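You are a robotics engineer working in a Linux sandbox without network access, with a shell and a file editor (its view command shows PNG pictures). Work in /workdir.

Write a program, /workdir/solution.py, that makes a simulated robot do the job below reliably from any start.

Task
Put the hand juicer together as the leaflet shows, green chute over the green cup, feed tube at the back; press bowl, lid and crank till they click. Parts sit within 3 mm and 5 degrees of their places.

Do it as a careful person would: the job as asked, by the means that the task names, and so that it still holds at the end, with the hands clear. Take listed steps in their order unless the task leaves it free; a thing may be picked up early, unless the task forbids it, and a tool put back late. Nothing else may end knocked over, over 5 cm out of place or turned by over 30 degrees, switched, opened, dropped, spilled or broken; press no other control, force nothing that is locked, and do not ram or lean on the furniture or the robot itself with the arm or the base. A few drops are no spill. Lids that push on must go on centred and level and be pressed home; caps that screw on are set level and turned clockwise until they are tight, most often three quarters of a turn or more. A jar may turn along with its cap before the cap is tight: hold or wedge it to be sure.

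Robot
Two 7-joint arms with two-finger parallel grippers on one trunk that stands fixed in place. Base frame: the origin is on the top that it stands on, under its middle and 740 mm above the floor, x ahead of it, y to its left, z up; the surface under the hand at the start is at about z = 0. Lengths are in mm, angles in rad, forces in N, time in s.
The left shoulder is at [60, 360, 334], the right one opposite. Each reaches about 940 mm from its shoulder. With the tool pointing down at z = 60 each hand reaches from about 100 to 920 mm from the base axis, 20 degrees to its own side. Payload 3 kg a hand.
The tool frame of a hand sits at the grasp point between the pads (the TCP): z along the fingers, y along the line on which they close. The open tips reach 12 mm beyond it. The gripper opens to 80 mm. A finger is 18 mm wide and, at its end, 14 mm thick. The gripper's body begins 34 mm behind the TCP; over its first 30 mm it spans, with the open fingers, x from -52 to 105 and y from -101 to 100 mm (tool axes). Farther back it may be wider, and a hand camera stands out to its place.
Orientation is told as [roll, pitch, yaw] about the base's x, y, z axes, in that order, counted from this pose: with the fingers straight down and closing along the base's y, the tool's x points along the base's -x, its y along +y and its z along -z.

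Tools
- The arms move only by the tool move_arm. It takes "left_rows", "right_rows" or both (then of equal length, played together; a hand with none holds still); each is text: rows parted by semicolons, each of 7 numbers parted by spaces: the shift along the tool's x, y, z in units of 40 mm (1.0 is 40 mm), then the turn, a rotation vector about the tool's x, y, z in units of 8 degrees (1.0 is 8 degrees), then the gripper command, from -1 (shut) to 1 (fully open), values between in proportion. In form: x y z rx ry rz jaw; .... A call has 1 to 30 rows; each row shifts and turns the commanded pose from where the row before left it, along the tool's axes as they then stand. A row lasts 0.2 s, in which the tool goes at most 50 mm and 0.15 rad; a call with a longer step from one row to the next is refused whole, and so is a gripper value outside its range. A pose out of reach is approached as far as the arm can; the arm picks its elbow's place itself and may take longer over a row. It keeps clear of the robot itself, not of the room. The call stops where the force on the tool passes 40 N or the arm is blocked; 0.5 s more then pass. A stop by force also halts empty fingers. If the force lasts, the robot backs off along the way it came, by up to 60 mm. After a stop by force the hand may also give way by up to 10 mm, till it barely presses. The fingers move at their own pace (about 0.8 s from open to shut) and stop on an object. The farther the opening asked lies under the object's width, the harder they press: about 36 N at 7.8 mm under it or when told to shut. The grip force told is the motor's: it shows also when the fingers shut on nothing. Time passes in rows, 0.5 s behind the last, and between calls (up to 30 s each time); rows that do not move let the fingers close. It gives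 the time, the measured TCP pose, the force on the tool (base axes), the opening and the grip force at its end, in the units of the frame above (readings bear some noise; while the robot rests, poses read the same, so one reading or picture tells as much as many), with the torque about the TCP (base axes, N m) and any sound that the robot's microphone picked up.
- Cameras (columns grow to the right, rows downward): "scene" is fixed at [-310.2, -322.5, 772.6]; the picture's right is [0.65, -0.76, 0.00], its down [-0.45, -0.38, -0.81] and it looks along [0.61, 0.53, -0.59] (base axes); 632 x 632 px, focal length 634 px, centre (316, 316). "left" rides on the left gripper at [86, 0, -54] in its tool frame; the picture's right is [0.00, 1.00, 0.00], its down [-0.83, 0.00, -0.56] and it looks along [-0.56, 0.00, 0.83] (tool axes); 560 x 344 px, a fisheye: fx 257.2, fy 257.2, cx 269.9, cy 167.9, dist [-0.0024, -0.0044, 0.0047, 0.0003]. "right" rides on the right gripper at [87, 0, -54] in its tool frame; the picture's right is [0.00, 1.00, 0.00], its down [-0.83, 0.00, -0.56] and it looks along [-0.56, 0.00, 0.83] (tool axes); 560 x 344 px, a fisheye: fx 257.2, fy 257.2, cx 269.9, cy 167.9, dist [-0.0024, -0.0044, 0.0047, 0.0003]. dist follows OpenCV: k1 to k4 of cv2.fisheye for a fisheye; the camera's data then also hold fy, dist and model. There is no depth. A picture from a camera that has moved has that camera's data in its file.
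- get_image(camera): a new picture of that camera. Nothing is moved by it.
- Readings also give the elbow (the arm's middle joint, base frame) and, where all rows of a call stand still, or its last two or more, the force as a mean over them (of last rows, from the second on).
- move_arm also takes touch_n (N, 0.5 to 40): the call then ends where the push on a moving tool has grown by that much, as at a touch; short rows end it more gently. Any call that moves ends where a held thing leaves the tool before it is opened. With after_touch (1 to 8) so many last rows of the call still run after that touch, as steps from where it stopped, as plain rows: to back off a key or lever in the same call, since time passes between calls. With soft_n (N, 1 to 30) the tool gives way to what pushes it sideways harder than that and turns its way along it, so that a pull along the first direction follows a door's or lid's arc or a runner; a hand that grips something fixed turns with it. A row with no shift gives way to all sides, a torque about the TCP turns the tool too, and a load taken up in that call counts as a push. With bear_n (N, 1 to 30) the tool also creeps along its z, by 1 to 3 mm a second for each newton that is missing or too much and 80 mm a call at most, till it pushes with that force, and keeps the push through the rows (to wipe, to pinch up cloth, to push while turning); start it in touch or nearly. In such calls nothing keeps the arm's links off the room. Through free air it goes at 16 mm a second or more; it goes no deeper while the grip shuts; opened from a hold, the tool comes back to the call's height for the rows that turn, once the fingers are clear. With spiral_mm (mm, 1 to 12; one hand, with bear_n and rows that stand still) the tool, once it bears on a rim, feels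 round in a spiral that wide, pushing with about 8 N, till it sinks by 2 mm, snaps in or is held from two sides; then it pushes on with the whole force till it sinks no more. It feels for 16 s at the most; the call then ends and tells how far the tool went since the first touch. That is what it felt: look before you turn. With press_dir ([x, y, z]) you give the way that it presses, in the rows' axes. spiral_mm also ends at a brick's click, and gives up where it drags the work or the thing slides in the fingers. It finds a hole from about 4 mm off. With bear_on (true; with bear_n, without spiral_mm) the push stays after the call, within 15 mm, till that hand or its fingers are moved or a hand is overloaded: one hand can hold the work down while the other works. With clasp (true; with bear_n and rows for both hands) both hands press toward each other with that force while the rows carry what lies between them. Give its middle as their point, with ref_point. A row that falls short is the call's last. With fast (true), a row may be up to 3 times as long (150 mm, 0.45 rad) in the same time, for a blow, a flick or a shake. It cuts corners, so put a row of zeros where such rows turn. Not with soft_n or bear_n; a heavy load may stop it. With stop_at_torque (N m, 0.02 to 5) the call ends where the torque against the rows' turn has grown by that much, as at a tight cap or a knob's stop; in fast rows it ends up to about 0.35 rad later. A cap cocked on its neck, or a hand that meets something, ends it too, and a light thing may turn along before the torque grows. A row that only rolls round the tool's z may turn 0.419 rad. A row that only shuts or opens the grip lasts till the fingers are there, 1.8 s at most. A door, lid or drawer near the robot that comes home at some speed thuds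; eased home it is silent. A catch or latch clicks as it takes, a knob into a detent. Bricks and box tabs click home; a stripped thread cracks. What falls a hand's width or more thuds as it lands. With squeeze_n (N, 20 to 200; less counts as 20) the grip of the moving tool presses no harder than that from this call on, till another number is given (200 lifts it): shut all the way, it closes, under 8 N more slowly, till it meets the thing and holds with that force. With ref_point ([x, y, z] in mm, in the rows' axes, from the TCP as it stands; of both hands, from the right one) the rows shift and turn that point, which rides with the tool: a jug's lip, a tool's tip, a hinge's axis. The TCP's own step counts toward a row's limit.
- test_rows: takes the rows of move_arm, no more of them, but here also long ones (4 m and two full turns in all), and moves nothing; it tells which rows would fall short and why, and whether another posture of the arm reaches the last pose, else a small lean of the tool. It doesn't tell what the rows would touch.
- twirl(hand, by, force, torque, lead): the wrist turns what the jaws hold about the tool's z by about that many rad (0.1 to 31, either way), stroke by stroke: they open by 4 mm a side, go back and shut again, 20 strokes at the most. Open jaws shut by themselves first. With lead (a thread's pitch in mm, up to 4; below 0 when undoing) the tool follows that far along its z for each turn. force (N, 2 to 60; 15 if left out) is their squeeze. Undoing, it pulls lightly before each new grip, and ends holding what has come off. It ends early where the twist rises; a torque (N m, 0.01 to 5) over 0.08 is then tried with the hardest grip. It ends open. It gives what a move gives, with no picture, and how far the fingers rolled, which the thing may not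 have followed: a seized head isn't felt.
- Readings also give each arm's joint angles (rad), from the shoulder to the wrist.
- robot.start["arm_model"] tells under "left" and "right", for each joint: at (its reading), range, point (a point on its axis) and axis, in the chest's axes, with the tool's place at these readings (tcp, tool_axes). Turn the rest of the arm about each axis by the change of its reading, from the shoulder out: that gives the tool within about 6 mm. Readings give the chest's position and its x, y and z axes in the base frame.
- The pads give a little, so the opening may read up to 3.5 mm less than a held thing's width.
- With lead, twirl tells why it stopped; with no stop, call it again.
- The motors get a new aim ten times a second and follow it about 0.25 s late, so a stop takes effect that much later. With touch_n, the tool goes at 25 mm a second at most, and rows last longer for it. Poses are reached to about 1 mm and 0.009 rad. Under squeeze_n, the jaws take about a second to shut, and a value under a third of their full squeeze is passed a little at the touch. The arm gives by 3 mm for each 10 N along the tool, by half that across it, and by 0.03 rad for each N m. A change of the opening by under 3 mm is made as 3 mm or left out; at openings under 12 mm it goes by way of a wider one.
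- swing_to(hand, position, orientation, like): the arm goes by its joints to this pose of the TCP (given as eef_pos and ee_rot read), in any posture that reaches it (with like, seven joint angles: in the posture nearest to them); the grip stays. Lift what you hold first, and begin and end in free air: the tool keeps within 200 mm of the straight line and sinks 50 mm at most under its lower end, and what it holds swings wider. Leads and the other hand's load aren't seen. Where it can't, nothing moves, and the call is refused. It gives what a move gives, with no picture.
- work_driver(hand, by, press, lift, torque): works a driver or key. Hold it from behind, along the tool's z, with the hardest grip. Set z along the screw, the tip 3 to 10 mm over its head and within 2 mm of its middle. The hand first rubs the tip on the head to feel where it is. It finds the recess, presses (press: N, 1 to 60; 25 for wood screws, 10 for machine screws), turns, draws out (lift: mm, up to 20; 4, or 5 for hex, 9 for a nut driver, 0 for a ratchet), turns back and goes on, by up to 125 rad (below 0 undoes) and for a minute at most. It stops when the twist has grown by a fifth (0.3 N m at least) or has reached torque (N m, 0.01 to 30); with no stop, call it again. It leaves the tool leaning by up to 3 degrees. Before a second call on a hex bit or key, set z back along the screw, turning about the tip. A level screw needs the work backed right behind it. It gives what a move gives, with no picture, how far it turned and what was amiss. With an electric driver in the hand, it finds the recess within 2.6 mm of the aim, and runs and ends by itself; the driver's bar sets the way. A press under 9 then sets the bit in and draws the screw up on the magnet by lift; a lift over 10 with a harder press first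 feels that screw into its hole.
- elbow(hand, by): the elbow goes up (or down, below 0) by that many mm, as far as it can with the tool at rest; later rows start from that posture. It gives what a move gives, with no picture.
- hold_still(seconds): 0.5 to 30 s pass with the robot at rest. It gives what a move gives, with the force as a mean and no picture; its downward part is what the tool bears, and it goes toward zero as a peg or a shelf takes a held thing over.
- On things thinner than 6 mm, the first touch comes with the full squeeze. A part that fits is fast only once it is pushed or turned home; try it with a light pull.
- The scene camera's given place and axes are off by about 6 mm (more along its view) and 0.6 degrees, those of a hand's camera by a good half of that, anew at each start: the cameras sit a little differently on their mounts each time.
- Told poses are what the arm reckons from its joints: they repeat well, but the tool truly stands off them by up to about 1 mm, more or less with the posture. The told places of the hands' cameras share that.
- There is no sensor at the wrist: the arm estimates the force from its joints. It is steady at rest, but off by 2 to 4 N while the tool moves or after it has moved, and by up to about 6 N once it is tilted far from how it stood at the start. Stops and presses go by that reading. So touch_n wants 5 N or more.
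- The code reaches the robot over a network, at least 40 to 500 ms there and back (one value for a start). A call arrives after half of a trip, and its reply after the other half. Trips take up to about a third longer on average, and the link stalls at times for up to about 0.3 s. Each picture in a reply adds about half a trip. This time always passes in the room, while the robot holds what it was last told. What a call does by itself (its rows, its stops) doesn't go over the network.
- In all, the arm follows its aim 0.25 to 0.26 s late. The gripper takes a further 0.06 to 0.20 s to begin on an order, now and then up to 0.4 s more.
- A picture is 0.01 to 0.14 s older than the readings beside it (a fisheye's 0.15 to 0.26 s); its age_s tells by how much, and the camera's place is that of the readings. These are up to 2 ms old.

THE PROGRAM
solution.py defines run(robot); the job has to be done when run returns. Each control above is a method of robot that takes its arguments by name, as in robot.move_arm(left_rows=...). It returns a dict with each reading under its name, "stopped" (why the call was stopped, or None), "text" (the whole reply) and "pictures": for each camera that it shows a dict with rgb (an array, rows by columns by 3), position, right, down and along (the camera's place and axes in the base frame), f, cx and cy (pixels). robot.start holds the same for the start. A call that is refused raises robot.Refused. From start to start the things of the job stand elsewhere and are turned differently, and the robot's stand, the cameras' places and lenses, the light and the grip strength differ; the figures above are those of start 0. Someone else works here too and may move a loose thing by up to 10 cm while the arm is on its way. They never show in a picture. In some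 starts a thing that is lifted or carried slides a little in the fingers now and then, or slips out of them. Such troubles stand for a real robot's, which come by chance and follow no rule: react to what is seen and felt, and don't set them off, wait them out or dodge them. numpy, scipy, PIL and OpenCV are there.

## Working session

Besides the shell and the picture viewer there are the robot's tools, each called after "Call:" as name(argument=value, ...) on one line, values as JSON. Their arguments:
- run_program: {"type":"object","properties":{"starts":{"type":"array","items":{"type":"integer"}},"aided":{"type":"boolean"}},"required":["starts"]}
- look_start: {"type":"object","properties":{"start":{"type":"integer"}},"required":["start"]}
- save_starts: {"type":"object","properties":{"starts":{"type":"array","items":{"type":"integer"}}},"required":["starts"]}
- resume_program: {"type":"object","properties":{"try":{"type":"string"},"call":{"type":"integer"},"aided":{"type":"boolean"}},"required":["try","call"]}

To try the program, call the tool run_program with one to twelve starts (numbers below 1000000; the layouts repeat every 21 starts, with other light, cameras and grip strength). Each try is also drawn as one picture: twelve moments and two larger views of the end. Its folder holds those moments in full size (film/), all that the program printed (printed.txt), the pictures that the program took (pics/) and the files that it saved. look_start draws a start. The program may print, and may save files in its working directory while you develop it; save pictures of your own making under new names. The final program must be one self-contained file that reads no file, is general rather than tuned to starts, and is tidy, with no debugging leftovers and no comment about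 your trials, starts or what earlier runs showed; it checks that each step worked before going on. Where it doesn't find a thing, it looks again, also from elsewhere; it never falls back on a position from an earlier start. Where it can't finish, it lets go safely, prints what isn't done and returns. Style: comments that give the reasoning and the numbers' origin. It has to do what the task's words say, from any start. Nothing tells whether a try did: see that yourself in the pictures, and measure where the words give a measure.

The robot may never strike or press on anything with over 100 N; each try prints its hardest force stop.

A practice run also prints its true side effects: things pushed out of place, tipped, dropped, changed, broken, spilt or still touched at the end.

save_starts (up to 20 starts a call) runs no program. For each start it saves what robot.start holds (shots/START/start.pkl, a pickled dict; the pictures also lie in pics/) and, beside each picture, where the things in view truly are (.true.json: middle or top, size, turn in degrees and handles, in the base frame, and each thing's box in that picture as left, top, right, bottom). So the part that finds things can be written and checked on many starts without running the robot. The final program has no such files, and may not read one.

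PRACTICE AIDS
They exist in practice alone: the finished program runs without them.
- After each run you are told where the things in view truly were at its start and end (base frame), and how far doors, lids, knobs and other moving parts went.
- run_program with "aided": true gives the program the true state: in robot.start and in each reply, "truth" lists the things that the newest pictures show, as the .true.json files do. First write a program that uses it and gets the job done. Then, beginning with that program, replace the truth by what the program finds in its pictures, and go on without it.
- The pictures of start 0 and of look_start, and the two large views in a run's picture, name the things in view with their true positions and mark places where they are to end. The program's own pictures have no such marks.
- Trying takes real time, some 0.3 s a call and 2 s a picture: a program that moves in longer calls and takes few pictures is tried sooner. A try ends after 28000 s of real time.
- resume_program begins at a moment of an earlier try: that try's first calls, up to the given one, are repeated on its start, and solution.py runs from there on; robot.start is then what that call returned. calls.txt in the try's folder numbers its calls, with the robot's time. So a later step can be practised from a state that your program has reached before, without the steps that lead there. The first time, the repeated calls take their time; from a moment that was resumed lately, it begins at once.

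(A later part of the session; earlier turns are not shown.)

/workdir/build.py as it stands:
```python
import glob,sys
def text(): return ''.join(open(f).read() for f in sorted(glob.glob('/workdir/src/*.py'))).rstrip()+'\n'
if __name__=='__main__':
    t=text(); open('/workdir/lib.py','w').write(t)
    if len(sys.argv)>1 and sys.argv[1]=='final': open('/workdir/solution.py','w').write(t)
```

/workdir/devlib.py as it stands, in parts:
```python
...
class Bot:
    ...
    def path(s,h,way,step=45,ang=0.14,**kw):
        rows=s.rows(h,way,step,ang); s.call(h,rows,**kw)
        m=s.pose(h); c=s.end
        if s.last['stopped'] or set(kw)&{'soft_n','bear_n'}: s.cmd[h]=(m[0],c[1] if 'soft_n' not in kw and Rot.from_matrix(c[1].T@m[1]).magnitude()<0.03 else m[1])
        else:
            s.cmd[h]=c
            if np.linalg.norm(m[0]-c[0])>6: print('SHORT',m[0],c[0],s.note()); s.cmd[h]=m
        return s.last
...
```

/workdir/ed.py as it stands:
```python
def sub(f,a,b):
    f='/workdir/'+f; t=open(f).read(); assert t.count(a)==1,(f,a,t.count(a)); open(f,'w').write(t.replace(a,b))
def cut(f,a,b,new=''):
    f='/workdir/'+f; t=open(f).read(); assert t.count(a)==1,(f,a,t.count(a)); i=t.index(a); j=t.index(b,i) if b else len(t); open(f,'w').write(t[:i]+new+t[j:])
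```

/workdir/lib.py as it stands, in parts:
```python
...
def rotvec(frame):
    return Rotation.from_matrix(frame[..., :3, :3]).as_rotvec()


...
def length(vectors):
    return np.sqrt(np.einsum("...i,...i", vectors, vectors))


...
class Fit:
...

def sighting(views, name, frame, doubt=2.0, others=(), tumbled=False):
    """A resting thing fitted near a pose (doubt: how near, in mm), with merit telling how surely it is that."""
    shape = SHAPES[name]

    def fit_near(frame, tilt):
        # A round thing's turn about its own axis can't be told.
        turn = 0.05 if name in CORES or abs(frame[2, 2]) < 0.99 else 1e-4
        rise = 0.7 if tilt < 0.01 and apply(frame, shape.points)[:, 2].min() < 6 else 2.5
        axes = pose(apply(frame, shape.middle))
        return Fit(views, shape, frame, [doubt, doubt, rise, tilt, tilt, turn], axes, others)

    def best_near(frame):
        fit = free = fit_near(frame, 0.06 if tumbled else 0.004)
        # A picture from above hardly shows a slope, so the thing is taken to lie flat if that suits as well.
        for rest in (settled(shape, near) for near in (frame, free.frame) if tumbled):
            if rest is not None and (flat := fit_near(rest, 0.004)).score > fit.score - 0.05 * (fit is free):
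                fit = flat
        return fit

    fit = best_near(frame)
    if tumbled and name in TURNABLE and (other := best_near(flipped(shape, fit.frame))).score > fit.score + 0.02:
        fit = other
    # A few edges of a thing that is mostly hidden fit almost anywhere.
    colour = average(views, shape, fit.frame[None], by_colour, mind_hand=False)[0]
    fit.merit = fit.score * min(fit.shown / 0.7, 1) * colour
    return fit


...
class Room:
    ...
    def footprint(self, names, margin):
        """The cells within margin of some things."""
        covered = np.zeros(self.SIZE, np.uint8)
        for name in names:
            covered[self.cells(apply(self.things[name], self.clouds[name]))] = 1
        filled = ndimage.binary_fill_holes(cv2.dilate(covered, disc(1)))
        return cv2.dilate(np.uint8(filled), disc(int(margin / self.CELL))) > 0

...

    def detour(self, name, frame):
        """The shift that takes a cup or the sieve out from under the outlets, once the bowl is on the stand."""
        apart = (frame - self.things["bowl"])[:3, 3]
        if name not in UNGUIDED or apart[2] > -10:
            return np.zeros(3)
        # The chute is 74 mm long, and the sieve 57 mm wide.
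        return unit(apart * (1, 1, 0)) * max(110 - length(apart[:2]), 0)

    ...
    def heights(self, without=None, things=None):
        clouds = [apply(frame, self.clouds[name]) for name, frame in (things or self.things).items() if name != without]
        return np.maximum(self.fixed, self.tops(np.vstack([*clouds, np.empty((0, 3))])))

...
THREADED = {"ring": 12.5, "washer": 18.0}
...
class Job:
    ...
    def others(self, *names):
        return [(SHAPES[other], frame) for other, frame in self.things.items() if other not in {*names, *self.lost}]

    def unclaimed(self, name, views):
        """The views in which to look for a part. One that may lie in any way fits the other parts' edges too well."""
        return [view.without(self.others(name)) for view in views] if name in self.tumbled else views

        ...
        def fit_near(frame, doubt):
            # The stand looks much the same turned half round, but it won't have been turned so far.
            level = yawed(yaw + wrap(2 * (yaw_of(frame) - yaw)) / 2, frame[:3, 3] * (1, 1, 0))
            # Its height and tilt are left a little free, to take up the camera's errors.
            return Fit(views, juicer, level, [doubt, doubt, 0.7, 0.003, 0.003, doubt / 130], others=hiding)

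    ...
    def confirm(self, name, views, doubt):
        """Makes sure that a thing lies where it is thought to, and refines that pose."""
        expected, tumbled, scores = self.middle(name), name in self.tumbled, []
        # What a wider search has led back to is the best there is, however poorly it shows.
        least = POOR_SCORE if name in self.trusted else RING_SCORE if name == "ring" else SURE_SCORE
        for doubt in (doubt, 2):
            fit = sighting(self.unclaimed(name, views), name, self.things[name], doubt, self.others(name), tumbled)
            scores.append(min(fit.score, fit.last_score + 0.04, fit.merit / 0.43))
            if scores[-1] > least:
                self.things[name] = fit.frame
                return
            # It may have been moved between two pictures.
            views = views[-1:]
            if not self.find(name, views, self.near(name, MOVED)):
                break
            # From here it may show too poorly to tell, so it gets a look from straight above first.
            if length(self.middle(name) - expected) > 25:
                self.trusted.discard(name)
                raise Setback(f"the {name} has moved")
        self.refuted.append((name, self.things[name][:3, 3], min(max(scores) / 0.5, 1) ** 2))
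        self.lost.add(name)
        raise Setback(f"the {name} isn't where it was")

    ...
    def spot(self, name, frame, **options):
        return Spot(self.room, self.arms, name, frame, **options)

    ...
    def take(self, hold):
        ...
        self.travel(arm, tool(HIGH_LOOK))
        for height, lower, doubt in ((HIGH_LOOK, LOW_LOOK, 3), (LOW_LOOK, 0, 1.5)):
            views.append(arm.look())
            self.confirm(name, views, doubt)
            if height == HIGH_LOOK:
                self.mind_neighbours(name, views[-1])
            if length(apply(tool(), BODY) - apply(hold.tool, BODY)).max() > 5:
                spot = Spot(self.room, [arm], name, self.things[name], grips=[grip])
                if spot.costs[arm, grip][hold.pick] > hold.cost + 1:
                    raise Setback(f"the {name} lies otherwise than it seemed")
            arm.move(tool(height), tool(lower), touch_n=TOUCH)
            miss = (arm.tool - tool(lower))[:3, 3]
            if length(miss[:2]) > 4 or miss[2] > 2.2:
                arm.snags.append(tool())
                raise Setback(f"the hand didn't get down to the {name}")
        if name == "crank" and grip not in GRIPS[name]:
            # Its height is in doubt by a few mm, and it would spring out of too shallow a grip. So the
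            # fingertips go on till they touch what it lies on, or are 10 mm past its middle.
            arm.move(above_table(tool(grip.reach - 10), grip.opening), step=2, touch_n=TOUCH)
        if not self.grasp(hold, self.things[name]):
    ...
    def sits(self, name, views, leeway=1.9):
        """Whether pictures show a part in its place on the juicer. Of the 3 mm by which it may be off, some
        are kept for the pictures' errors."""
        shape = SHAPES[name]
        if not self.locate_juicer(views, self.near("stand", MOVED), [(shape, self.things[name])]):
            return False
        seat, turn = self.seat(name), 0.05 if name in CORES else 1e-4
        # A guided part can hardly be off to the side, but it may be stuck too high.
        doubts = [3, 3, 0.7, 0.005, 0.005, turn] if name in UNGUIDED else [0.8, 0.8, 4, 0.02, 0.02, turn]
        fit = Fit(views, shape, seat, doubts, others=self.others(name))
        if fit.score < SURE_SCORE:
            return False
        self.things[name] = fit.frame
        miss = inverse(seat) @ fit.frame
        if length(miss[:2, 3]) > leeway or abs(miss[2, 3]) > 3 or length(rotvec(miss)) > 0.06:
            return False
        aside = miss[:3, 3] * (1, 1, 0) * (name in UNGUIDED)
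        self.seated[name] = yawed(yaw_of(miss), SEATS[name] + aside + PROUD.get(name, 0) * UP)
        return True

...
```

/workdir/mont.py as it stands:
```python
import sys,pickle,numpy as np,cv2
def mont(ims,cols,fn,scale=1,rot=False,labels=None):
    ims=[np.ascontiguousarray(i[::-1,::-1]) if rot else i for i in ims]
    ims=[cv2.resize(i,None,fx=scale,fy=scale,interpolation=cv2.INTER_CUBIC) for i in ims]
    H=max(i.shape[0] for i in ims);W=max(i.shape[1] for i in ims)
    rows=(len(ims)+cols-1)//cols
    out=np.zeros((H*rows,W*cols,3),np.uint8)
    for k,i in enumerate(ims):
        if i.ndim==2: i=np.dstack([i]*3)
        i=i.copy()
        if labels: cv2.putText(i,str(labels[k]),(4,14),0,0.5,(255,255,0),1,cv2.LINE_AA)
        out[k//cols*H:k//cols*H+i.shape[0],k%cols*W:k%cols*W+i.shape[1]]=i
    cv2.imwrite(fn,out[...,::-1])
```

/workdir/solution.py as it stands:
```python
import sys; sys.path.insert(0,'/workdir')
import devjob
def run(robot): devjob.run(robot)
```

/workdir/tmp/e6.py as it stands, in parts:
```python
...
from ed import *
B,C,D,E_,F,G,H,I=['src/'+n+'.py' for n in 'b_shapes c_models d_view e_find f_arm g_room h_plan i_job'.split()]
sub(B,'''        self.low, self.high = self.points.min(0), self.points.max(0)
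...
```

View /workdir/tmp/o.png

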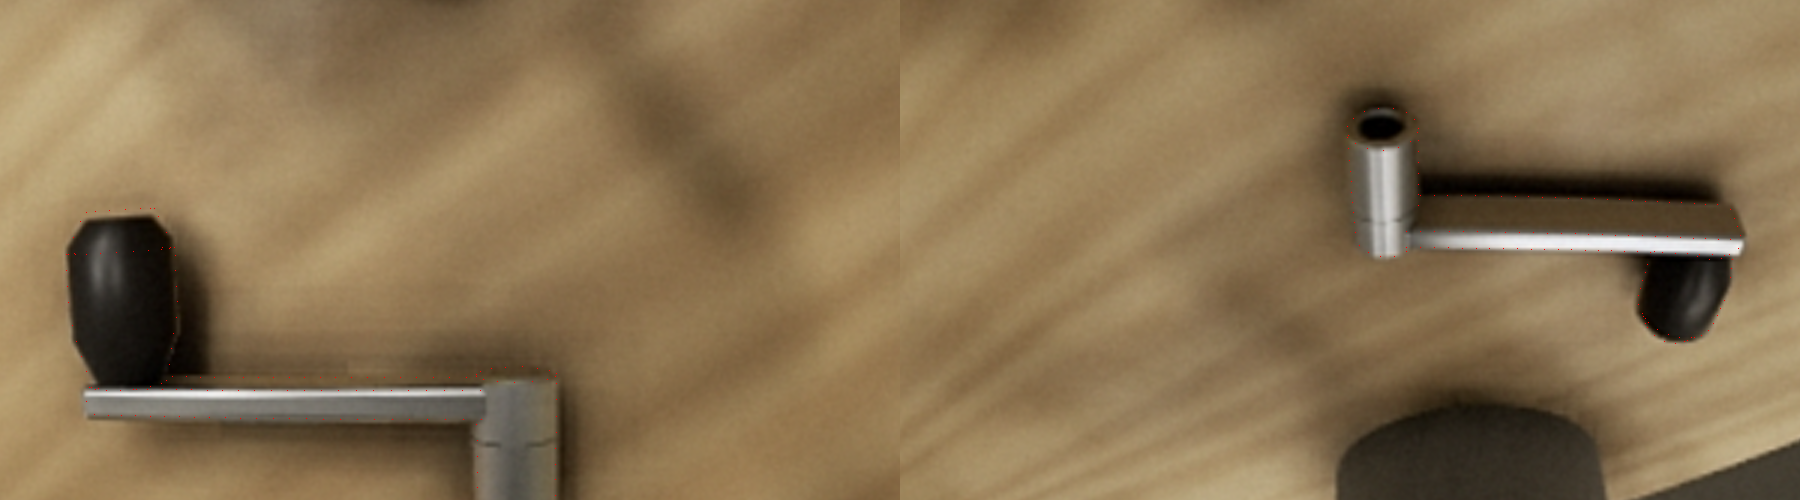

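```bash
cd /workdir && cat > tmp/e7.py <<'E'
import sys; sys.path.insert(0,'/workdir')
from ed import *
B,C,D,E_,F,G,H,I=['src/'+n+'.py' for n in 'b_shapes c_models d_view e_find f_arm g_room h_plan i_job'.split()]
sub(E_,'''def sighting(views, name, frame, doubt=2.0, others=(), tumbled=False):
    """A resting thing fitted near a pose (doubt: how near, in mm), with merit telling how surely it is that."""
''','''def sighting(views, name, frame, doubt=2.0, others=(), tumbled=False, alone=False):
    """A resting thing fitted near a pose (doubt: how near, in mm), with merit telling how surely it is that.
    With alone, there is nothing about for it to lean on."""
''')
sub(E_,'''        # A picture from above hardly shows a slope, so the thing is taken to lie flat if that suits as well.
        for rest in (settled(shape, near) for near in (frame, free.frame) if tumbled):
            if rest is not None and (flat := fit_near(rest, 0.004)).score > fit.score - 0.05 * (fit is free):
''','''        # A picture from above hardly shows a slope, so the thing is taken to lie flat if that suits nearly as
        # well. A false slope can gain 0.1, by hiding a steel face that mirrors the wood.
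        allowance = 0.15 if alone else 0.05
        for rest in (settled(shape, near) for near in (frame, free.frame) if tumbled):
            if rest is not None and (flat := fit_near(rest, 0.004)).score > fit.score - allowance * (fit is free):
''')
sub(G,'''    def detour(self, name, frame):''','''    def is_alone(self, name):
        """Whether nothing else comes within 10 mm of a part."""
        return not self.heights(without=name)[self.footprint([name], 10)].any()

    def detour(self, name, frame):''')
sub(I,'''            fit = sighting(self.unclaimed(name, views), name, self.things[name], doubt, self.others(name), tumbled)
''','''            fit = sighting(self.unclaimed(name, views), name, self.things[name], doubt, self.others(name),
                           tumbled, self.room.is_alone(name))
''')
sub(I,'''                if spot.costs[arm, grip][hold.pick] > hold.cost + 1:
''','''                if spot.costs[arm, grip][hold.pick] > hold.cost + 1:
                    # Else the hand might go to and fro between two sides that each make the other look better.
                    arm.snags.append(hold.tool)
''')
sub(I,'''        if length(miss[:2, 3]) > leeway or abs(miss[2, 3]) > 3 or length(rotvec(miss)) > 0.06:
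''','''        # Glare makes the small washer look up to 4 mm nearer; if it or the ring is stuck, it is far higher.
        highest = 6 if name in THREADED else 3
        if length(miss[:2, 3]) > leeway or abs(miss[2, 3]) > highest or length(rotvec(miss)) > 0.06:
''')
E
python3 tmp/e7.py && python3 build.py && python3 tmp/osc.py | sed 's/np.int64//g' | head -14
```

```text
['position', 'right', 'down', 'along', 'f', 'cx', 'cy', 'fy', 'dist', 'model', 'age_s']
start hub 149.7 -72.0 7.3 mid 100.9 -86.6 9.3 x -0.57 -0.82 0.05 z -0.82 0.57 0.00 low -0.0 plan left 5 ((4), (0)) 2.58 prev cost []
[103.0, -88.0, 9.0]
492 hub 151.2 -74.3 8.0 mid 102.2 -88.0 9.8 x -0.59 -0.81 0.05 z -0.81 0.59 -0.00 low 0.5 plan left 5 ((4), (0)) 2.63 prev cost [2.63]
496 hub 151.5 -73.6 8.9 mid 102.4 -87.5 10.6 x -0.59 -0.81 0.05 z -0.81 0.59 -0.00 low 1.3 plan left 5 ((4), (0)) 2.62 prev cost [2.62]
514 hub 149.0 -70.6 8.1 mid 100.1 -84.8 10.0 x -0.58 -0.81 0.05 z -0.81 0.58 -0.00 low 0.6 plan left 5 ((4), (0)) 2.63 prev cost [2.63]
533 hub 151.3 -75.1 7.5 mid 102.2 -88.6 9.4 x -0.59 -0.80 0.05 z -0.80 0.59 -0.00 low 0.2 plan left 4 ((4), (0)) 2.50 prev cost [2.64]
552 hub 149.2 -70.3 8.3 mid 100.3 -84.7 10.1 x -0.58 -0.81 0.05 z -0.81 0.58 -0.00 low 0.9 plan left 5 ((4), (0)) 2.62 prev cost [inf]
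571 hub 151.3 -74.2 7.1 mid 102.3 -88.2 9.0 x -0.59 -0.81 0.05 z -0.81 0.59 -0.00 low -0.4 plan left 5 ((4), (0)) 2.62 prev cost [2.62]
574 hub 151.3 -73.8 7.8 mid 102.3 -87.8 9.6 x -0.59 -0.81 0.05 z -0.81 0.59 -0.00 low 0.3 plan left 5 ((4), (0)) 2.62 prev cost [2.62]
594 hub 150.8 -71.2 9.6 mid 101.8 -85.3 11.4 x -0.58 -0.81 0.05 z -0.81 0.59 -0.00 low 2.1 plan left 5 ((4), (0)) 2.67 prev cost [2.67]
613 hub 151.7 -74.4 7.1 mid 102.7 -88.5 9.0 x -0.58 -0.81 0.05 z -0.81 0.59 -0.00 low -0.3 plan left 4 ((4), (0)) 2.48 prev cost [2.61]
616 hub 152.1 -74.1 7.6 mid 103.2 -88.5 9.4 x -0.58 -0.81 0.05 z -0.81 0.58 -0.00 low 0.2 plan left 4 ((13), (1)) 2.59 prev cost [inf]
492 free 0.70 151.2 -73.7 13.2 flat 0.60 151.3 -74.3 7.9
```

Call:
run_program(starts=[216,217,218,219,220,221,222,223], aided=true)

```text
start 216: the program ran to its end; ended at 778 s after 669 calls; force stops 0; side effects: none; picture: runs/043_start216/film.png
truly, at the start (base frame, mm): juicer stand middle [287.0, 402.0, 58.0], turned -18.0 degrees; clear juice cup middle [355.0, 206.0, 26.0], turned 64.0 degrees; green pulp cup middle [390.0, 104.0, 26.0], turned -78.0 degrees; pip sieve middle [92.0, 144.0, 9.0], turned -38.0 degrees; orange sealing ring middle [492.0, 413.0, 20.0], turned -92.0 degrees; green wiper cage middle [183.0, 605.0, 26.0], turned -56.0 degrees; steel strainer middle [284.0, 551.0, 31.0], turned 177.0 degrees; brown auger middle [203.0, 225.0, 48.0], turned 59.0 degrees; white thrust washer middle [490.0, 338.0, 20.0], turned -92.0 degrees; green pusher middle [522.0, 89.0, 16.0], turned 94.0 degrees; juicing bowl middle [491.0, 654.0, 23.0], turned -179.0 degrees; juicer lid middle [349.0, 690.0, 26.0], turned -96.0 degrees; crank middle [486.0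, 227.0, 39.0], turned -92.0 degrees; large white ring middle [458.0, 22.0, 20.0], turned -90.0 degrees; large white ring middle [458.0, -42.0, 20.0], turned -90.0 degrees; small white ring middle [393.0, 22.0, 20.0], turned -90.0 degrees
truly, at the end (base frame, mm): juicer stand middle [314.0, 375.0, 58.0], turned -46.0 degrees; clear juice cup middle [255.0, 437.0, 38.0], turned -162.0 degrees; green pulp cup middle [374.0, 314.0, 38.0], turned -20.0 degrees; pip sieve middle [255.0, 436.0, 63.0], turned 156.0 degrees; green wiper cage middle [313.0, 376.0, 116.0], turned -107.0 degrees; steel strainer middle [314.0, 376.0, 121.0], turned 131.0 degrees; brown auger middle [314.0, 375.0, 146.0], turned 71.0 degrees; green pusher middle [334.0, 394.0, 176.0], turned 77.0 degrees; juicing bowl middle [315.0, 374.0, 109.0], turned -47.0 degrees; juicer lid middle [314.0, 375.0, 152.0], turned -46.0 degrees; crank middle [342.0, 345.0, 204.0], turned -47.0 degrees; swivel spout middle [473.0, -289.0, 45.0], turned 180.0 degrees; valve shroud middle [428.0, -445.0, 23.0], turned -90.0 degrees; leaflet middle [642.0, -250.0, 133.0], turned -90.0 degrees

start 217: the program ran to its end; ended at 730 s after 567 calls; force stops 0; side effects: none; picture: runs/043_start217/film.png
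truly, at the start (base frame, mm): juicer stand middle [358.0, 97.0, 58.0], turned -91.0 degrees; clear juice cup middle [302.0, -148.0, 26.0], turned -80.0 degrees; green pulp cup middle [448.0, -205.0, 26.0], turned -91.0 degrees; orange sealing ring middle [476.0, 125.0, 20.0], turned -88.0 degrees; green wiper cage middle [204.0, 321.0, 26.0], turned -44.0 degrees; steel strainer middle [150.0, 175.0, 31.0], turned -26.0 degrees; brown auger middle [222.0, -51.0, 48.0], turned 9.0 degrees; white thrust washer middle [479.0, 50.0, 20.0], turned -88.0 degrees; green pusher middle [557.0, -243.0, 16.0], turned 160.0 degrees; juicing bowl middle [478.0, 298.0, 23.0], turned -90.0 degrees; juicer lid middle [370.0, 308.0, 26.0], turned -90.0 degrees; crank middle [239.0, 122.0, 9.0], turned 88.0 degrees; large white ring middle [458.0, -278.0, 20.0], turned -90.0 degrees; small white ring middle [393.0, -278.0, 20.0], turned -90.0 degrees; large white ring middle [458.0, -342.0, 20.0], turned -90.0 degrees; red valve middle [325.0, -278.0, 41.0], turned -90.0 degrees
truly, at the end (base frame, mm): juicer stand middle [358.0, 97.0, 58.0], turned -91.0 degrees; clear juice cup middle [359.0, 183.0, 38.0], turned -66.0 degrees; green pulp cup middle [356.0, 12.0, 38.0], turned -76.0 degrees; pip sieve middle [359.0, 182.0, 63.0], turned -74.0 degrees; green wiper cage middle [358.0, 98.0, 116.0], turned 86.0 degrees; steel strainer middle [358.0, 98.0, 121.0], turned 33.0 degrees; brown auger middle [358.0, 97.0, 146.0], turned -83.0 degrees; green pusher middle [385.0, 97.0, 176.0], turned 23.0 degrees; juicing bowl middle [358.0, 95.0, 109.0], turned -91.0 degrees; juicer lid middle [358.0, 97.0, 152.0], turned -91.0 degrees; crank middle [357.0, 56.0, 204.0], turned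 -91.0 degrees; leaflet middle [642.0, -550.0, 133.0], turned -90.0 degrees; large white ring middle [458.0, -342.0, 20.0], turned -90.0 degrees; small white ring middle [393.0, -342.0, 20.0], turned -90.0 degrees

start 218: the program ran to its end; ended at 821 s after 555 calls; force stops 0; side effects: none; picture: runs/043_start218/film.png
truly, at the start (base frame, mm): juicer stand middle [363.0, 117.0, 58.0], turned -95.0 degrees; clear juice cup middle [347.0, -70.0, 26.0], turned 19.0 degrees; green pulp cup middle [393.0, -150.0, 26.0], turned -93.0 degrees; pip sieve middle [217.0, -123.0, 9.0], turned 34.0 degrees; orange sealing ring middle [478.0, 115.0, 20.0], turned -90.0 degrees; green wiper cage middle [306.0, 355.0, 26.0], turned -81.0 degrees; brown auger middle [232.0, -43.0, 48.0], turned -76.0 degrees; white thrust washer middle [478.0, 40.0, 20.0], turned -90.0 degrees; green pusher middle [572.0, -257.0, 16.0], turned 10.0 degrees; juicing bowl middle [575.0, 367.0, 23.0], turned -91.0 degrees; juicer lid middle [185.0, 212.0, 26.0], turned -149.0 degrees; crank middle [478.0, -71.0, 39.0], turned -90.0 degrees; leaflet middle [643.0, 53.0, 133.0], turned -91.0 degrees; large white ring middle [458.0, -278.0, 20.0], turned -90.0 degrees; large white ring middle [458.0, -342.0, 20.0], turned -90.0 degrees; small white ring middle [393.0, -278.0, 20.0], turned -90.0 degrees
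truly, at the end (base frame, mm): juicer stand middle [363.0, 117.0, 58.0], turned -95.0 degrees; clear juice cup middle [370.0, 203.0, 38.0], turned 134.0 degrees; green pulp cup middle [356.0, 32.0, 38.0], turned -113.0 degrees; pip sieve middle [371.0, 203.0, 63.0], turned 75.0 degrees; orange sealing ring middle [363.0, 117.0, 84.0], turned -49.0 degrees; green wiper cage middle [364.0, 117.0, 116.0], turned -86.0 degrees; steel strainer middle [364.0, 117.0, 121.0], turned -78.0 degrees; brown auger middle [363.0, 117.0, 146.0], turned -111.0 degrees; white thrust washer middle [363.0, 116.0, 150.0], turned -10.0 degrees; green pusher middle [390.0, 115.0, 176.0], turned 110.0 degrees; juicing bowl middle [363.0, 116.0, 109.0], turned -94.0 degrees; juicer lid middle [363.0, 117.0, 152.0], turned -94.0 degrees; crank middle [360.0, 76.0, 204.0], turned -94.0 degrees; leaflet middle [642.0, -550.0, 133.0], turned -90.0 degrees; large white ring middle [458.0, -342.0, 20.0], turned -90.0 degrees; small white ring middle [393.0, -342.0, 20.0], turned -90.0 degrees
Trying again, as the hand didn't get down to the lid.
Trying again, as the lid lies otherwise than it seemed.

start 219: the program ran to its end; ended at 912 s after 594 calls; force stops 0; side effects: none; picture: runs/043_start219/film.png
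truly, at the start (base frame, mm): juicer stand middle [319.0, 65.0, 58.0], turned -89.0 degrees; clear juice cup middle [292.0, -132.0, 26.0], turned -78.0 degrees; green pulp cup middle [416.0, -202.0, 26.0], turned -97.0 degrees; pip sieve middle [143.0, -251.0, 9.0], turned 92.0 degrees; orange sealing ring middle [480.0, 121.0, 20.0], turned -90.0 degrees; green wiper cage middle [116.0, 205.0, 26.0], turned -81.0 degrees; steel strainer middle [365.0, 370.0, 31.0], turned 20.0 degrees; brown auger middle [123.0, -49.0, 48.0], turned -67.0 degrees; white thrust washer middle [481.0, 46.0, 20.0], turned -90.0 degrees; green pusher middle [533.0, -219.0, 16.0], turned 177.0 degrees; juicing bowl middle [343.0, 256.0, 23.0], turned 175.0 degrees; juicer lid middle [146.0, 85.0, 26.0], turned -2.0 degrees; crank middle [465.0, 12.0, 18.0], turned -3.0 degrees; leaflet middle [643.0, 62.0, 133.0], turned -88.0 degrees; leaflet middle [642.0, -550.0, 133.0], turned -90.0 degrees; large white ring middle [458.0, -278.0, 20.0], turned -90.0 degrees
truly, at the end (base frame, mm): juicer stand middle [319.0, 65.0, 58.0], turned -89.0 degrees; clear juice cup middle [318.0, 151.0, 38.0], turned -63.0 degrees; green pulp cup middle [320.0, -21.0, 38.0], turned -126.0 degrees; pip sieve middle [317.0, 151.0, 63.0], turned 107.0 degrees; green wiper cage middle [319.0, 65.0, 116.0], turned -110.0 degrees; steel strainer middle [320.0, 65.0, 121.0], turned 35.0 degrees; brown auger middle [319.0, 64.0, 146.0], turned -36.0 degrees; green pusher middle [346.0, 66.0, 176.0], turned -92.0 degrees; juicing bowl middle [319.0, 63.0, 109.0], turned -89.0 degrees; juicer lid middle [319.0, 65.0, 152.0], turned -90.0 degrees; crank middle [318.0, 24.0, 204.0], turned -92.0 degrees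; leaflet middle [642.0, -550.0, 133.0], turned -90.0 degrees; large white ring middle [458.0, -342.0, 20.0], turned -90.0 degrees; small white ring middle [393.0, -342.0, 20.0], turned -90.0 degrees
Trying again, as the clear cup has moved.
Trying again, as the crank lies otherwise than it seemed.
Trying again, as the crank lies otherwise than it seemed.

start 220: the program ran to its end; ended at 803 s after 685 calls; force stops 0; side effects: none; picture: runs/043_start220/film.png
truly, at the start (base frame, mm): juicer stand middle [331.0, 315.0, 58.0], turned -100.0 degrees; clear juice cup middle [372.0, 123.0, 26.0], turned -93.0 degrees; green pulp cup middle [354.0, 0.0, 26.0], turned 165.0 degrees; pip sieve middle [197.0, 33.0, 9.0], turned -20.0 degrees; orange sealing ring middle [458.0, 327.0, 20.0], turned -88.0 degrees; green wiper cage middle [118.0, 476.0, 26.0], turned -78.0 degrees; steel strainer middle [137.0, 206.0, 31.0], turned -169.0 degrees; brown auger middle [258.0, 110.0, 48.0], turned -16.0 degrees; white thrust washer middle [461.0, 253.0, 20.0], turned -88.0 degrees; green pusher middle [592.0, -29.0, 16.0], turned 72.0 degrees; juicing bowl middle [477.0, 514.0, 23.0], turned -85.0 degrees; juicer lid middle [346.0, 540.0, 26.0], turned 4.0 degrees; crank middle [464.0, 141.0, 39.0], turned -88.0 degrees; leaflet middle [642.0, -350.0, 133.0], turned -90.0 degrees; swivel spout middle [473.0, -389.0, 45.0], turned 180.0 degrees; grey spout rest middle [473.0, -380.0, 23.0], turned -90.0 degrees
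truly, at the end (base frame, mm): juicer stand middle [331.0, 315.0, 58.0], turned -100.0 degrees; clear juice cup middle [346.0, 400.0, 38.0], turned 123.0 degrees; green pulp cup middle [316.0, 231.0, 38.0], turned -175.0 degrees; pip sieve middle [346.0, 400.0, 63.0], turned 180.0 degrees; green wiper cage middle [331.0, 315.0, 116.0], turned 180.0 degrees; steel strainer middle [330.0, 315.0, 121.0], turned 121.0 degrees; brown auger middle [331.0, 314.0, 146.0], turned 65.0 degrees; green pusher middle [592.0, -29.0, 16.0], turned 72.0 degrees; juicing bowl middle [330.0, 313.0, 109.0], turned -100.0 degrees; juicer lid middle [331.0, 315.0, 152.0], turned -99.0 degrees; crank middle [464.0, 141.0, 39.0], turned -88.0 degrees; swivel spout middle [473.0, -389.0, 45.0], turned 180.0 degrees; leaflet middle [642.0, -350.0, 133.0], turned -90.0 degrees
Trying again, as the ring doesn't seem to sit in its place.
Trying again, as there is no way to take the pusher.
Trying again, as there is no way to take the pusher.
Trying again, as there is no way to take the pusher.
Trying again, as there is no way to take the pusher.
Trying again, as there is no way to take the pusher.
Trying again, as there is no way to take the pusher.
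Trying again, as there is no way to take the pusher.
Trying again, as there is no way to take the pusher.
Trying again, as there is no way to take the pusher.
Trying again, as there is no way to take the pusher.
Trying again, as there is no way to take the pusher.
Trying again, as there is no way to take the pusher.
Trying again, as there is no way to take the pusher.
Trying again, as there is no way to take the pusher.
Trying again, as there is no way to take the pusher.
Trying again, as there is no way to take the pusher.
Stopped, as the pusher has been tried too often. Not done: pusher, crank.

start 221: the program ran to its end; ended at 819 s after 544 calls; force stops 0; side effects: none; picture: runs/043_start221/film.png
truly, at the start (base frame, mm): juicer stand middle [355.0, 69.0, 58.0], turned -89.0 degrees; clear juice cup middle [347.0, -117.0, 26.0], turned 133.0 degrees; green pulp cup middle [330.0, -201.0, 26.0], turned 84.0 degrees; pip sieve middle [182.0, -161.0, 9.0], turned -79.0 degrees; orange sealing ring middle [483.0, 143.0, 20.0], turned -89.0 degrees; green wiper cage middle [106.0, 95.0, 26.0], turned 11.0 degrees; steel strainer middle [194.0, -18.0, 31.0], turned 119.0 degrees; brown auger middle [232.0, -92.0, 48.0], turned 179.0 degrees; white thrust washer middle [484.0, 68.0, 20.0], turned -89.0 degrees; green pusher middle [464.0, -188.0, 16.0], turned -104.0 degrees; juicing bowl middle [473.0, 304.0, 23.0], turned -98.0 degrees; juicer lid middle [337.0, 315.0, 26.0], turned -147.0 degrees; crank middle [229.0, 95.0, 9.0], turned 102.0 degrees; leaflet middle [651.0, 137.0, 133.0], turned -90.0 degrees; large white ring middle [458.0, -278.0, 20.0], turned -90.0 degrees; blue draining board middle [484.0, 28.0, 14.0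], turned -89.0 degrees
truly, at the end (base frame, mm): juicer stand middle [355.0, 69.0, 58.0], turned -89.0 degrees; clear juice cup middle [353.0, 154.0, 38.0], turned -166.0 degrees; green pulp cup middle [356.0, -16.0, 38.0], turned -5.0 degrees; pip sieve middle [352.0, 155.0, 63.0], turned -48.0 degrees; green wiper cage middle [355.0, 68.0, 116.0], turned 112.0 degrees; steel strainer middle [355.0, 69.0, 121.0], turned 105.0 degrees; brown auger middle [355.0, 69.0, 146.0], turned 91.0 degrees; green pusher middle [381.0, 70.0, 176.0], turned 167.0 degrees; juicing bowl middle [355.0, 67.0, 109.0], turned -89.0 degrees; juicer lid middle [355.0, 69.0, 152.0], turned -89.0 degrees; crank middle [356.0, 28.0, 204.0], turned -88.0 degrees; leaflet middle [642.0, -550.0, 133.0], turned -90.0 degrees; large white ring middle [458.0, -342.0, 20.0], turned -90.0 degrees; small white ring middle [393.0, -342.0, 20.0], turned -90.0 degrees; blue valve middle [325.0, -342.0, 41.0], turned -90.0 degrees

start 222: the program ran to its end; ended at 668 s after 530 calls; force stops 0; side effects: none; picture: runs/043_start222/film.png
truly, at the start (base frame, mm): juicer stand middle [369.0, 132.0, 58.0], turned -90.0 degrees; clear juice cup middle [351.0, -101.0, 26.0], turned -136.0 degrees; green pulp cup middle [353.0, -188.0, 26.0], turned -88.0 degrees; pip sieve middle [118.0, 130.0, 9.0], turned -7.0 degrees; orange sealing ring middle [478.0, 115.0, 20.0], turned -90.0 degrees; green wiper cage middle [249.0, 5.0, 26.0], turned 18.0 degrees; steel strainer middle [191.0, 248.0, 31.0], turned 74.0 degrees; brown auger middle [170.0, -149.0, 48.0], turned -135.0 degrees; white thrust washer middle [478.0, 40.0, 20.0], turned -90.0 degrees; green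 pusher middle [561.0, -200.0, 16.0], turned -160.0 degrees; juicing bowl middle [478.0, 298.0, 23.0], turned -90.0 degrees; juicer lid middle [316.0, 345.0, 26.0], turned -92.0 degrees; crank middle [471.0, -156.0, 16.0], turned -8.0 degrees; leaflet middle [642.0, 75.0, 133.0], turned -90.0 degrees; black cartridge middle [441.0, 510.0, 44.0], turned -90.0 degrees; large white ring middle [458.0, -278.0, 20.0], turned -90.0 degrees
truly, at the end (base frame, mm): juicer stand middle [369.0, 132.0, 58.0], turned -90.0 degrees; clear juice cup middle [369.0, 218.0, 38.0], turned 11.0 degrees; green pulp cup middle [368.0, 47.0, 38.0], turned 167.0 degrees; pip sieve middle [369.0, 218.0, 63.0], turned 52.0 degrees; green wiper cage middle [370.0, 132.0, 116.0], turned 18.0 degrees; steel strainer middle [369.0, 132.0, 121.0], turned 27.0 degrees; brown auger middle [369.0, 132.0, 146.0], turned -104.0 degrees; green pusher middle [396.0, 133.0, 176.0], turned 125.0 degrees; juicing bowl middle [369.0, 131.0, 109.0], turned -90.0 degrees; juicer lid middle [369.0, 132.0, 152.0], turned -90.0 degrees; crank middle [368.0, 91.0, 204.0], turned -91.0 degrees; leaflet middle [642.0, -550.0, 133.0], turned -90.0 degrees; large white ring middle [458.0, -342.0, 20.0], turned -90.0 degrees; small white ring middle [393.0, -342.0, 20.0], turned -90.0 degrees

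start 223: the program ran to its end; ended at 2874 s after 1801 calls; force stops 0; side effects: none; picture: runs/043_start223/film.png
truly, at the start (base frame, mm): juicer stand middle [236.0, 132.0, 58.0], turned 6.0 degrees; clear juice cup middle [330.0, -162.0, 26.0], turned -108.0 degrees; green pulp cup middle [499.0, -175.0, 26.0], turned -169.0 degrees; pip sieve middle [160.0, -121.0, 9.0], turned -89.0 degrees; orange sealing ring middle [483.0, 141.0, 20.0], turned -90.0 degrees; green wiper cage middle [210.0, 292.0, 26.0], turned -10.0 degrees; steel strainer middle [397.0, -18.0, 31.0], turned 0.0 degrees; brown auger middle [223.0, 18.0, 48.0], turned 2.0 degrees; white thrust washer middle [483.0, 66.0, 20.0], turned -90.0 degrees; juicing bowl middle [488.0, 283.0, 23.0], turned -86.0 degrees; juicer lid middle [342.0, 316.0, 26.0], turned -63.0 degrees; crank middle [524.0, -2.0, 17.0], turned 96.0 degrees; large white ring middle [458.0, -278.0, 20.0], turned -90.0 degrees; large white ring middle [458.0, -342.0, 20.0], turned -90.0 degrees; small white ring middle [393.0, -278.0, 20.0], turned -90.0 degrees; small white ring middle [393.0, -342.0, 20.0], turned -90.0 degrees
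truly, at the end (base frame, mm): juicer stand middle [236.0, 132.0, 58.0], turned 6.0 degrees; clear juice cup middle [151.0, 122.0, 38.0], turned -178.0 degrees; green pulp cup middle [321.0, 141.0, 38.0], turned -103.0 degrees; pip sieve middle [151.0, 122.0, 63.0], turned -113.0 degrees; green wiper cage middle [236.0, 133.0, 116.0], turned 56.0 degrees; steel strainer middle [237.0, 132.0, 121.0], turned 7.0 degrees; brown auger middle [236.0, 131.0, 146.0], turned 96.0 degrees; white thrust washer middle [236.0, 132.0, 150.0], turned 8.0 degrees; green pusher middle [49.0, -141.0, 16.0], turned -153.0 degrees; juicing bowl middle [238.0, 132.0, 109.0], turned 6.0 degrees; juicer lid middle [342.0, 316.0, 26.0], turned -63.0 degrees; crank middle [524.0, -2.0, 17.0], turned 96.0 degrees; leaflet middle [642.0, -550.0, 133.0], turned -90.0 degrees; large white ring middle [458.0, -342.0, 20.0], turned -90.0 degrees; small white ring middle [393.0, -342.0, 20.0], turned -90.0 degrees; blue valve middle [325.0, -342.0, 41.0], turned -90.0 degrees
Trying again, as the stand has moved, or the washer in the hand.
Trying again, as there is no way to take the washer.
Trying again, as there is no way to take the washer.
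Trying again, as there is no way to take the washer.
Trying again, as there is no way to take the washer.
Trying again, as there is no way to take the washer.
Trying again, as there is no way to take the washer.
Trying again, as there is no way to take the washer.
Trying again, as there is no way to take the washer.
Trying again, as there is no way to take the washer.
Trying again, as there is no way to take the washer.
Trying again, as there is no way to take the washer.
Trying again, as there is no way to take the washer.
Trying again, as there is no way to take the washer.
Trying again, as there is no way to take the washer.
Stopped, as the washer has been tried too often. Not done: washer, lid, pusher, crank.
```

```bash
cd /workdir; python3 sm.py 43 | cut -c1-1900
```

```text
043_start216: | clear#82 [stand to 315 374 0]R 0.3/0.3 {REFUSED #87 swing_to 288 402 187 } m0.29(v18) m0.29(v19) | clear c#102 t*8 L1 0.8/0.8 | green c#142 R 0.0/0.0 | sieve#170 t*18 {no plan} R 0.3/0.3 | sieve#220 t*8 L 0.8/0.8 | ring#261 L 0.6/0.6 | inspect#287 | bowl#312 L 0.6/0.6 t*16 snap | cage#379 L 0.6/0.6 SLID[57](0.44>0.72 #1) | straine#406 L 0.6/0.6 | auger#432 R 0.3/0.3 | washer#462 R1 0.3/0.3 SLID[70](0.39>0.63 #1) | lid#489 L 0.6/0.6 t*13 snap | pusher#551 R 0.3/0.3 | crank#582 R1 0.1/0.0 {unpeg tilt -0.067 blue 0.123} snap | inspect#621 t fit_[92,0.47 !!NOT SITTING {end t778 real 1854 swings 115}
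043_start217: | clear#82 | clear c#82 R 0.3/0.3 | green c#108 R 0.0/0.0 | sieve#133 L 0.6/0.6 | ring#174 L 0.3/0.3 | inspect#197 | bowl#223 R 0.0/0.0 snap | cage#258 t*6 R 0.6/0.6 <#289 2.9   ['right hand out of reach,']> | straine#308 R 0.3/0.3 | auger#341 L 0.0/0.0 | washer#371 L 0.3/0.3 | lid#396 R 0.0/0.0 snap | pusher#440 R 0.0/0.0 | crank#468 R4relay 0.1/0.0 MISS[1.9, -0.3, -0.5, 0.0] snap | inspect#539 {end t730 real 1706 swings 126}
043_start218: <#31 80.1   swung> | clear#82 | clear c#82 R 0.0/0.0 | green c#109 R 0.0/0.0 | sieve#136 R 0.3/0.3 | ring#163 R 0.0/0.0 SLID[35](0.46>0.69 #1) | inspect#186 | bowl#206 L 0.0/0.0 snap | cage#253 R 0.0/0.0 {REFUSED #257 swing_to 342 354 146 } | straine#277 R 0.6/0.6 | auger#303 R 0.0/0.0 m0.35(v56) | washer#330 R 0.0/0.0 SLID[63](0.56>0.70 #1) | lid#354 R 0.0/0.0 m0.33(v65) m0.32(v66) !!the hand didn't get down to the lid | lid#369 R 0.0/0.0 m0.35(v67) {refind lid [67] True 184 211 0 tilt 0.0 err -0.6 -0.5 0.2 y-0.0 m0.60/0.73 2s} !!the lid lies otherwise than it seemed | lid#385 R 0.0/0.0 snap | pusher#430 R 0.0/0.0 | crank#458 R1 0.0/0.0 m0.33(v80) {unpeg tilt 0.002 blue 0.132} SLID[82](0.39>0.54 #1) HERR[-3.1, -1.1, 3.6] HERR[-3.0, -1.8, 3.7] HERR[-2.6, -1.7, 3.7] HERR[-3.4, -1.2, 3.8] HERR[-2.6, -2.1, 4.0] snap | inspect#529 {end t821 real 1819 swings 93}
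043_start219: <#31 80.0   swung> | clear#82 | clear c#82 R 0.3/0.3 m0.18(v19) {refind clear cup [19] True 210 -189 1 tilt 0.0 err 0.2 0.2 0.6 m0.49/0.72 1s} !!the clear cup has moved | clear c#92 R 0.6/0.5 | green c#118 R 0.0/0.0 | sieve#144 t*10 L 0.6/0.6 {REFUSED #176 swing_to 141 -253 127 } m0.29(v31) | ring#201 L 0.0/0.0 SLID[37](0.51>0.77 #1) | inspect#230 fit_[40,0.49 | bowl#256 R 0.0/0.0 snap | cage#295 R 0.0/0.0 | straine#322 R 0.0/0.0 | auger#356 R 0.6/0.6 | washer#383 {no plan} [crank to 397 232 7]R2 0.1/0.1 !!the crank lies otherwise than it seemed | washer#394 {no plan} [crank to 431 212 7]R2 0.3/0.2 !!the crank lies otherwise than it seemed | washer#407 R1 0.6/0.6 | lid#433 R 0.3/0.3 m0.35(v74) snap | pusher#473 R 0.0/0.0 | crank#501 L3relay 0.1/0.5 SLID[89](0.48>0.57 #3) HERR[4.1, -0.7, 3.2] MISS[0.9, -0.6, -0.5, -3.0] snap | inspect#568 {end t912 real 1948 swings 112}
043_start220: | clear#82 [bowl to 461 479 0]L 0.0/0.0 | clear c#112 R 0.3/0.3 {REFUSED #133 swing_to 345 400 185 } | green c#145 R 0.0/0.0 | sieve#171 R 0.3/0.3 {REFUSED #188 swing_to 347 402 158 } | ring#201 R 0.0/0.0 SLID[40](0.56>0.72 #1) !!NOT SITTING !!the ring doesn't seem to sit in its place | ring#226 !!NOT SITTING R 0.0/0.0 m0.35(v45) | inspect#261 | bowl#282 L 0.6/0.6 snap | cage#326 L 1.1/1.1 m0.35(v57) SLID[59](0.26>0.77 #1) | straine#357 R 0.3/0.3 | auger#392 R 0.0/0.0 | washer#416 R 0.0/0.0 SLID[72](0.31>0.63 #1) | lid#440 L 0.6/0.6 fit_[76]0.44 fit_[77]0.43 fit_[80]0.49 snap | pusher#518 {no plan} !!there is no way to take the pusher {refind pusher [86, 87] True 593 -28 0 tilt 0.0 err 0.8 0.5 0.8 m0.55/0.68 1s} | pusher#528 {no plan} !!there is no way to take the pusher {refind pusher [88, 89] True 592 -29 -0 tilt 0.0 err -0.2 -0.4 0.4 m0.49/0.65 1s} | pusher#539 {no plan} !!there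 is no way to take the pusher {refind pusher [90, 91] True 591 -29 -1 tilt 0.0 err -0.8 0.2 -0.1 m0.55/0.67 2s} | pusher#550 {no plan} !!there is no way to take the pusher {refind pusher [92, 93] True 591 -29 -1 tilt 0.0 err -0.6 0.3 -0.6 m0.53/0.67 1s} | pusher#561 {no plan} !!there is no way to take the pusher {refind pusher [94, 95] True 591 -29 -2 tilt 0.0 err -0.6 0.2 -1.0 m0.55/0.68 1s} | pusher#572 {no plan} !!there is no way to take the pusher {refind pusher [96, 97] True 592 -29 -2 tilt 0.0 err -0.3 0.2 -1.4 m0.54/0.67 0s} | pusher#583 {no plan} !!there is no way to take the pusher {refind pusher [98, 99] True 592 -29 -2 tilt 0.0 err -0.0 0.4 -1.7 m0.55/0.68 1s} | pusher#594 {no plan} !!there is no way to take the pusher {refind pusher [100, 101] True 592 -28 -3 tilt 0.0 err 0.0 0.6 -1.8 m0.55/0.69 0s} | pusher#605 {no plan} !!there is no way to take the pusher {refind pusher [102, 103] True 592 -28 -3 tilt 0.0 err 0.0 0.7 -1.9 m0.55/0.68 1s} | pusher#616 {no plan} !!t
043_start221: | clear#83 | clear c#83 R 0.0/0.0 | green c#109 R 0.3/0.3 | sieve#135 L 0.3/0.3 | ring#177 L 0.0/0.0 | inspect#201 | bowl#222 L 0.0/0.0 snap | cage#264 R 0.3/0.3 | straine#294 R 0.3/0.3 | auger#320 L 0.0/0.0 m0.35(v56) | washer#349 L1 0.3/0.3 SLID[62](0.55>0.68 #1) | lid#373 R 0.0/0.0 snap | pusher#418 R 0.0/0.0 | crank#446 R4relay 0.1/0.0 snap | inspect#511 fit_[84,0.47 sits[84,0.49 {end t819 real 1815 swings 115}
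043_start222: <#31 80.0   swung> | clear#82 | clear c#82 R 0.0/0.0 MISS[-2.0, 0.0, 0.1] | green c#110 R 0.3/0.3 | sieve#138 R 0.3/0.3 | ring#164 R 0.0/0.0 | inspect#188 | bowl#208 R 0.0/0.0 snap | cage#250 R 0.0/0.0 | straine#273 R 0.0/0.0 | auger#301 L 0.3/0.3 | washer#340 L 0.0/0.0 | lid#365 R 0.0/0.0 snap | pusher#407 R 0.0/0.0 | crank#436 R5relay 0.1/0.0 hand[79]0.47 SLID[80](0.38>0.56 #2) snap | inspect#502 {end t668 real 1658 swings 100}
043_start223: | clear#83 | clear c#83 R 0.3/0.3 | green c#109 R 0.0/0.0 | sieve#136 R 0.6/0.6 | ring#163 R 0.0/0.0 | inspect#190 | bowl#210 R 0.0/0.0 snap | cage#247 R 0.0/0.0 | straine#275 R 0.0/0.0 | auger#302 R 0.0/0.0 | washer#326 R 0.0/0.0 SLID[62](0.24>0.66 #4) HERR[-1.2, -9.1, -7.8] {no plan} !!the stand has moved, or the washer in the hand np*4 {refind washer [63, 64] False 4s} {refind washer [81, 82] True 64 275 15 tilt 0.4 err -171.5 144.1 -132.7 m0.30/0.42 21s} | inspect#445 | washer#481 {no plan} !!there is no way to take the washer t {refind washer [87, 88] False 9s} {refind washer [105, 106] True 60 278 10 tilt 0.4 err -175.5 146.8 -138.3 m0.29/0.41 16s} | washer#585 {no plan} !!there is no way to take the washer t {refind washer [107, 108] False 3s} {refind washer [125, 126] True 60 278 10 tilt 0.4 err -176.1 146.9 -138.2 m0.26/0.33 16s} | washer#686 {no plan} !!there is no way to take the washer t {refind washer [127, 128] False 3s} {refind washer [145, 146] True 60 278 9 tilt 0.3 err -176.2 147.0 -138.6 m0.28/0.40 21s} | washer#787 {no plan} !!there is no way to take the washer t {refind washer [147, 148] False 3s} {refind washer [165, 166] True 60 278 12 tilt 0.4 err -175.6 146.4 -136.2 m0.29/0.41 13s} | washer#888 {no plan} !!there is no way to take the washer t {refind washer [167, 168] False 4s} {refind washer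 [185, 186] True 59 278 11 tilt 0.4 err -176.5 146.4 -136.8 m0.26/0.33 11s} | washer#989 {no plan} !!there is no way to take the washer t {refind washer [187, 188] False 3s} {refind washer [205, 206] True 59 278 11 tilt 0.4 err -176.3 146.8 -136.8 m0.30/0.40 19s} | washer#1090 {no plan} !!there is no way to take the washer t {refind washer [207, 208] False 4s} {refind washer [225, 226] True 59 278 11 tilt 0.4 err -176.4 146.8 -137.1 m0.28/0.40 17s} | washer#1191 {no plan} !!there is no way to take the washer t {refind washer [227, 228] False 
```

```bash
cd /workdir && awk '/== washer call 326/,/== inspect call 445/' runs/043_start223/log.txt | cut -c1-170; python3 ov.py 43:223 60,61,62,63,64,82 1.0
```

```text
== washer call 326 t493 real 1557
  plan washer right grip 0 cost 1.9 lean 0.00 0.00 to 237 134 148
    sight confirm washer [60] merit 0.58 score 0.71 at 482.6 65.7 19.2 step -0.9 1.7 -1.1 err -0.4 -0.3 1.3
      #336 t512 r {'touch_n': 6.0} pos 483.7 64.8 67.3 F 0.8 -0.2 0.2 w 44.0   []
    sight confirm washer [60, 61] merit 0.61 score 0.72 at 482.3 66.0 19.7 step -0.3 0.2 0.5 err -0.7 -0.0 1.9
      #339 t516 r {'touch_n': 6.0} pos 483.2 65.6 27.9 F 0.0 0.2 -0.5 w 44.0   []
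      #340 t518 r {'squeeze_n': 20} pos 483.0 65.3 27.4 F 0.0 0.2 -0.6 w 25.9   []
    fit in_hand [62] score 0.24 shown 0.74 step -0.8 -0.1 -0.7 / -0.0 -0.0 0.0
    fit in_hand [62] score 0.52 shown 0.75 step 2.0 -0.1 1.9 / -10.4 0.0 0.0
    fit in_hand [62] score 0.51 shown 0.76 step 1.5 -0.2 2.3 / -10.7 -14.1 0.0
    fit in_hand [62] score 0.51 shown 0.74 step 2.4 -0.1 1.7 / -10.6 14.0 -0.0
    fit in_hand [62] score 0.66 shown 0.85 step -8.1 -0.0 -7.2 / -7.2 10.7 0.0
    held err -1.2 -9.1 -7.8 stand err 1.2 2.0 0.1 y-0.6
    fit fit_near [62] score 0.59 shown 1.00 step -0.1 -2.3 0.1 / -0.3 0.1 0.5
  no plan
  !! the stand has moved, or the washer in the hand
  no plan
  no plan
  no plan
  no plan
      #350 t540 r {'touch_n': 6.0} pos 236.9 134.7 165.0 F 0.0 -1.0 -0.1 w 25.8 stopped in row 3 (right hand): TOUCH  []
  refind washer [63, 64] False 4s
    fit calibrate [''] score 0.93 shown 1.00 step -0.0 -0.0 -0.0 / -0.0 0.0 -0.0
    fit calibrate [''] score 0.91 shown 1.00 step -0.3 0.1 0.1 / -0.0 0.0 0.0
  refind washer [81, 82] True 64 275 15 tilt 0.4 err -171.5 144.1 -132.7 m0.30/0.42 21s
== inspect call 445 t669 real 1714
```

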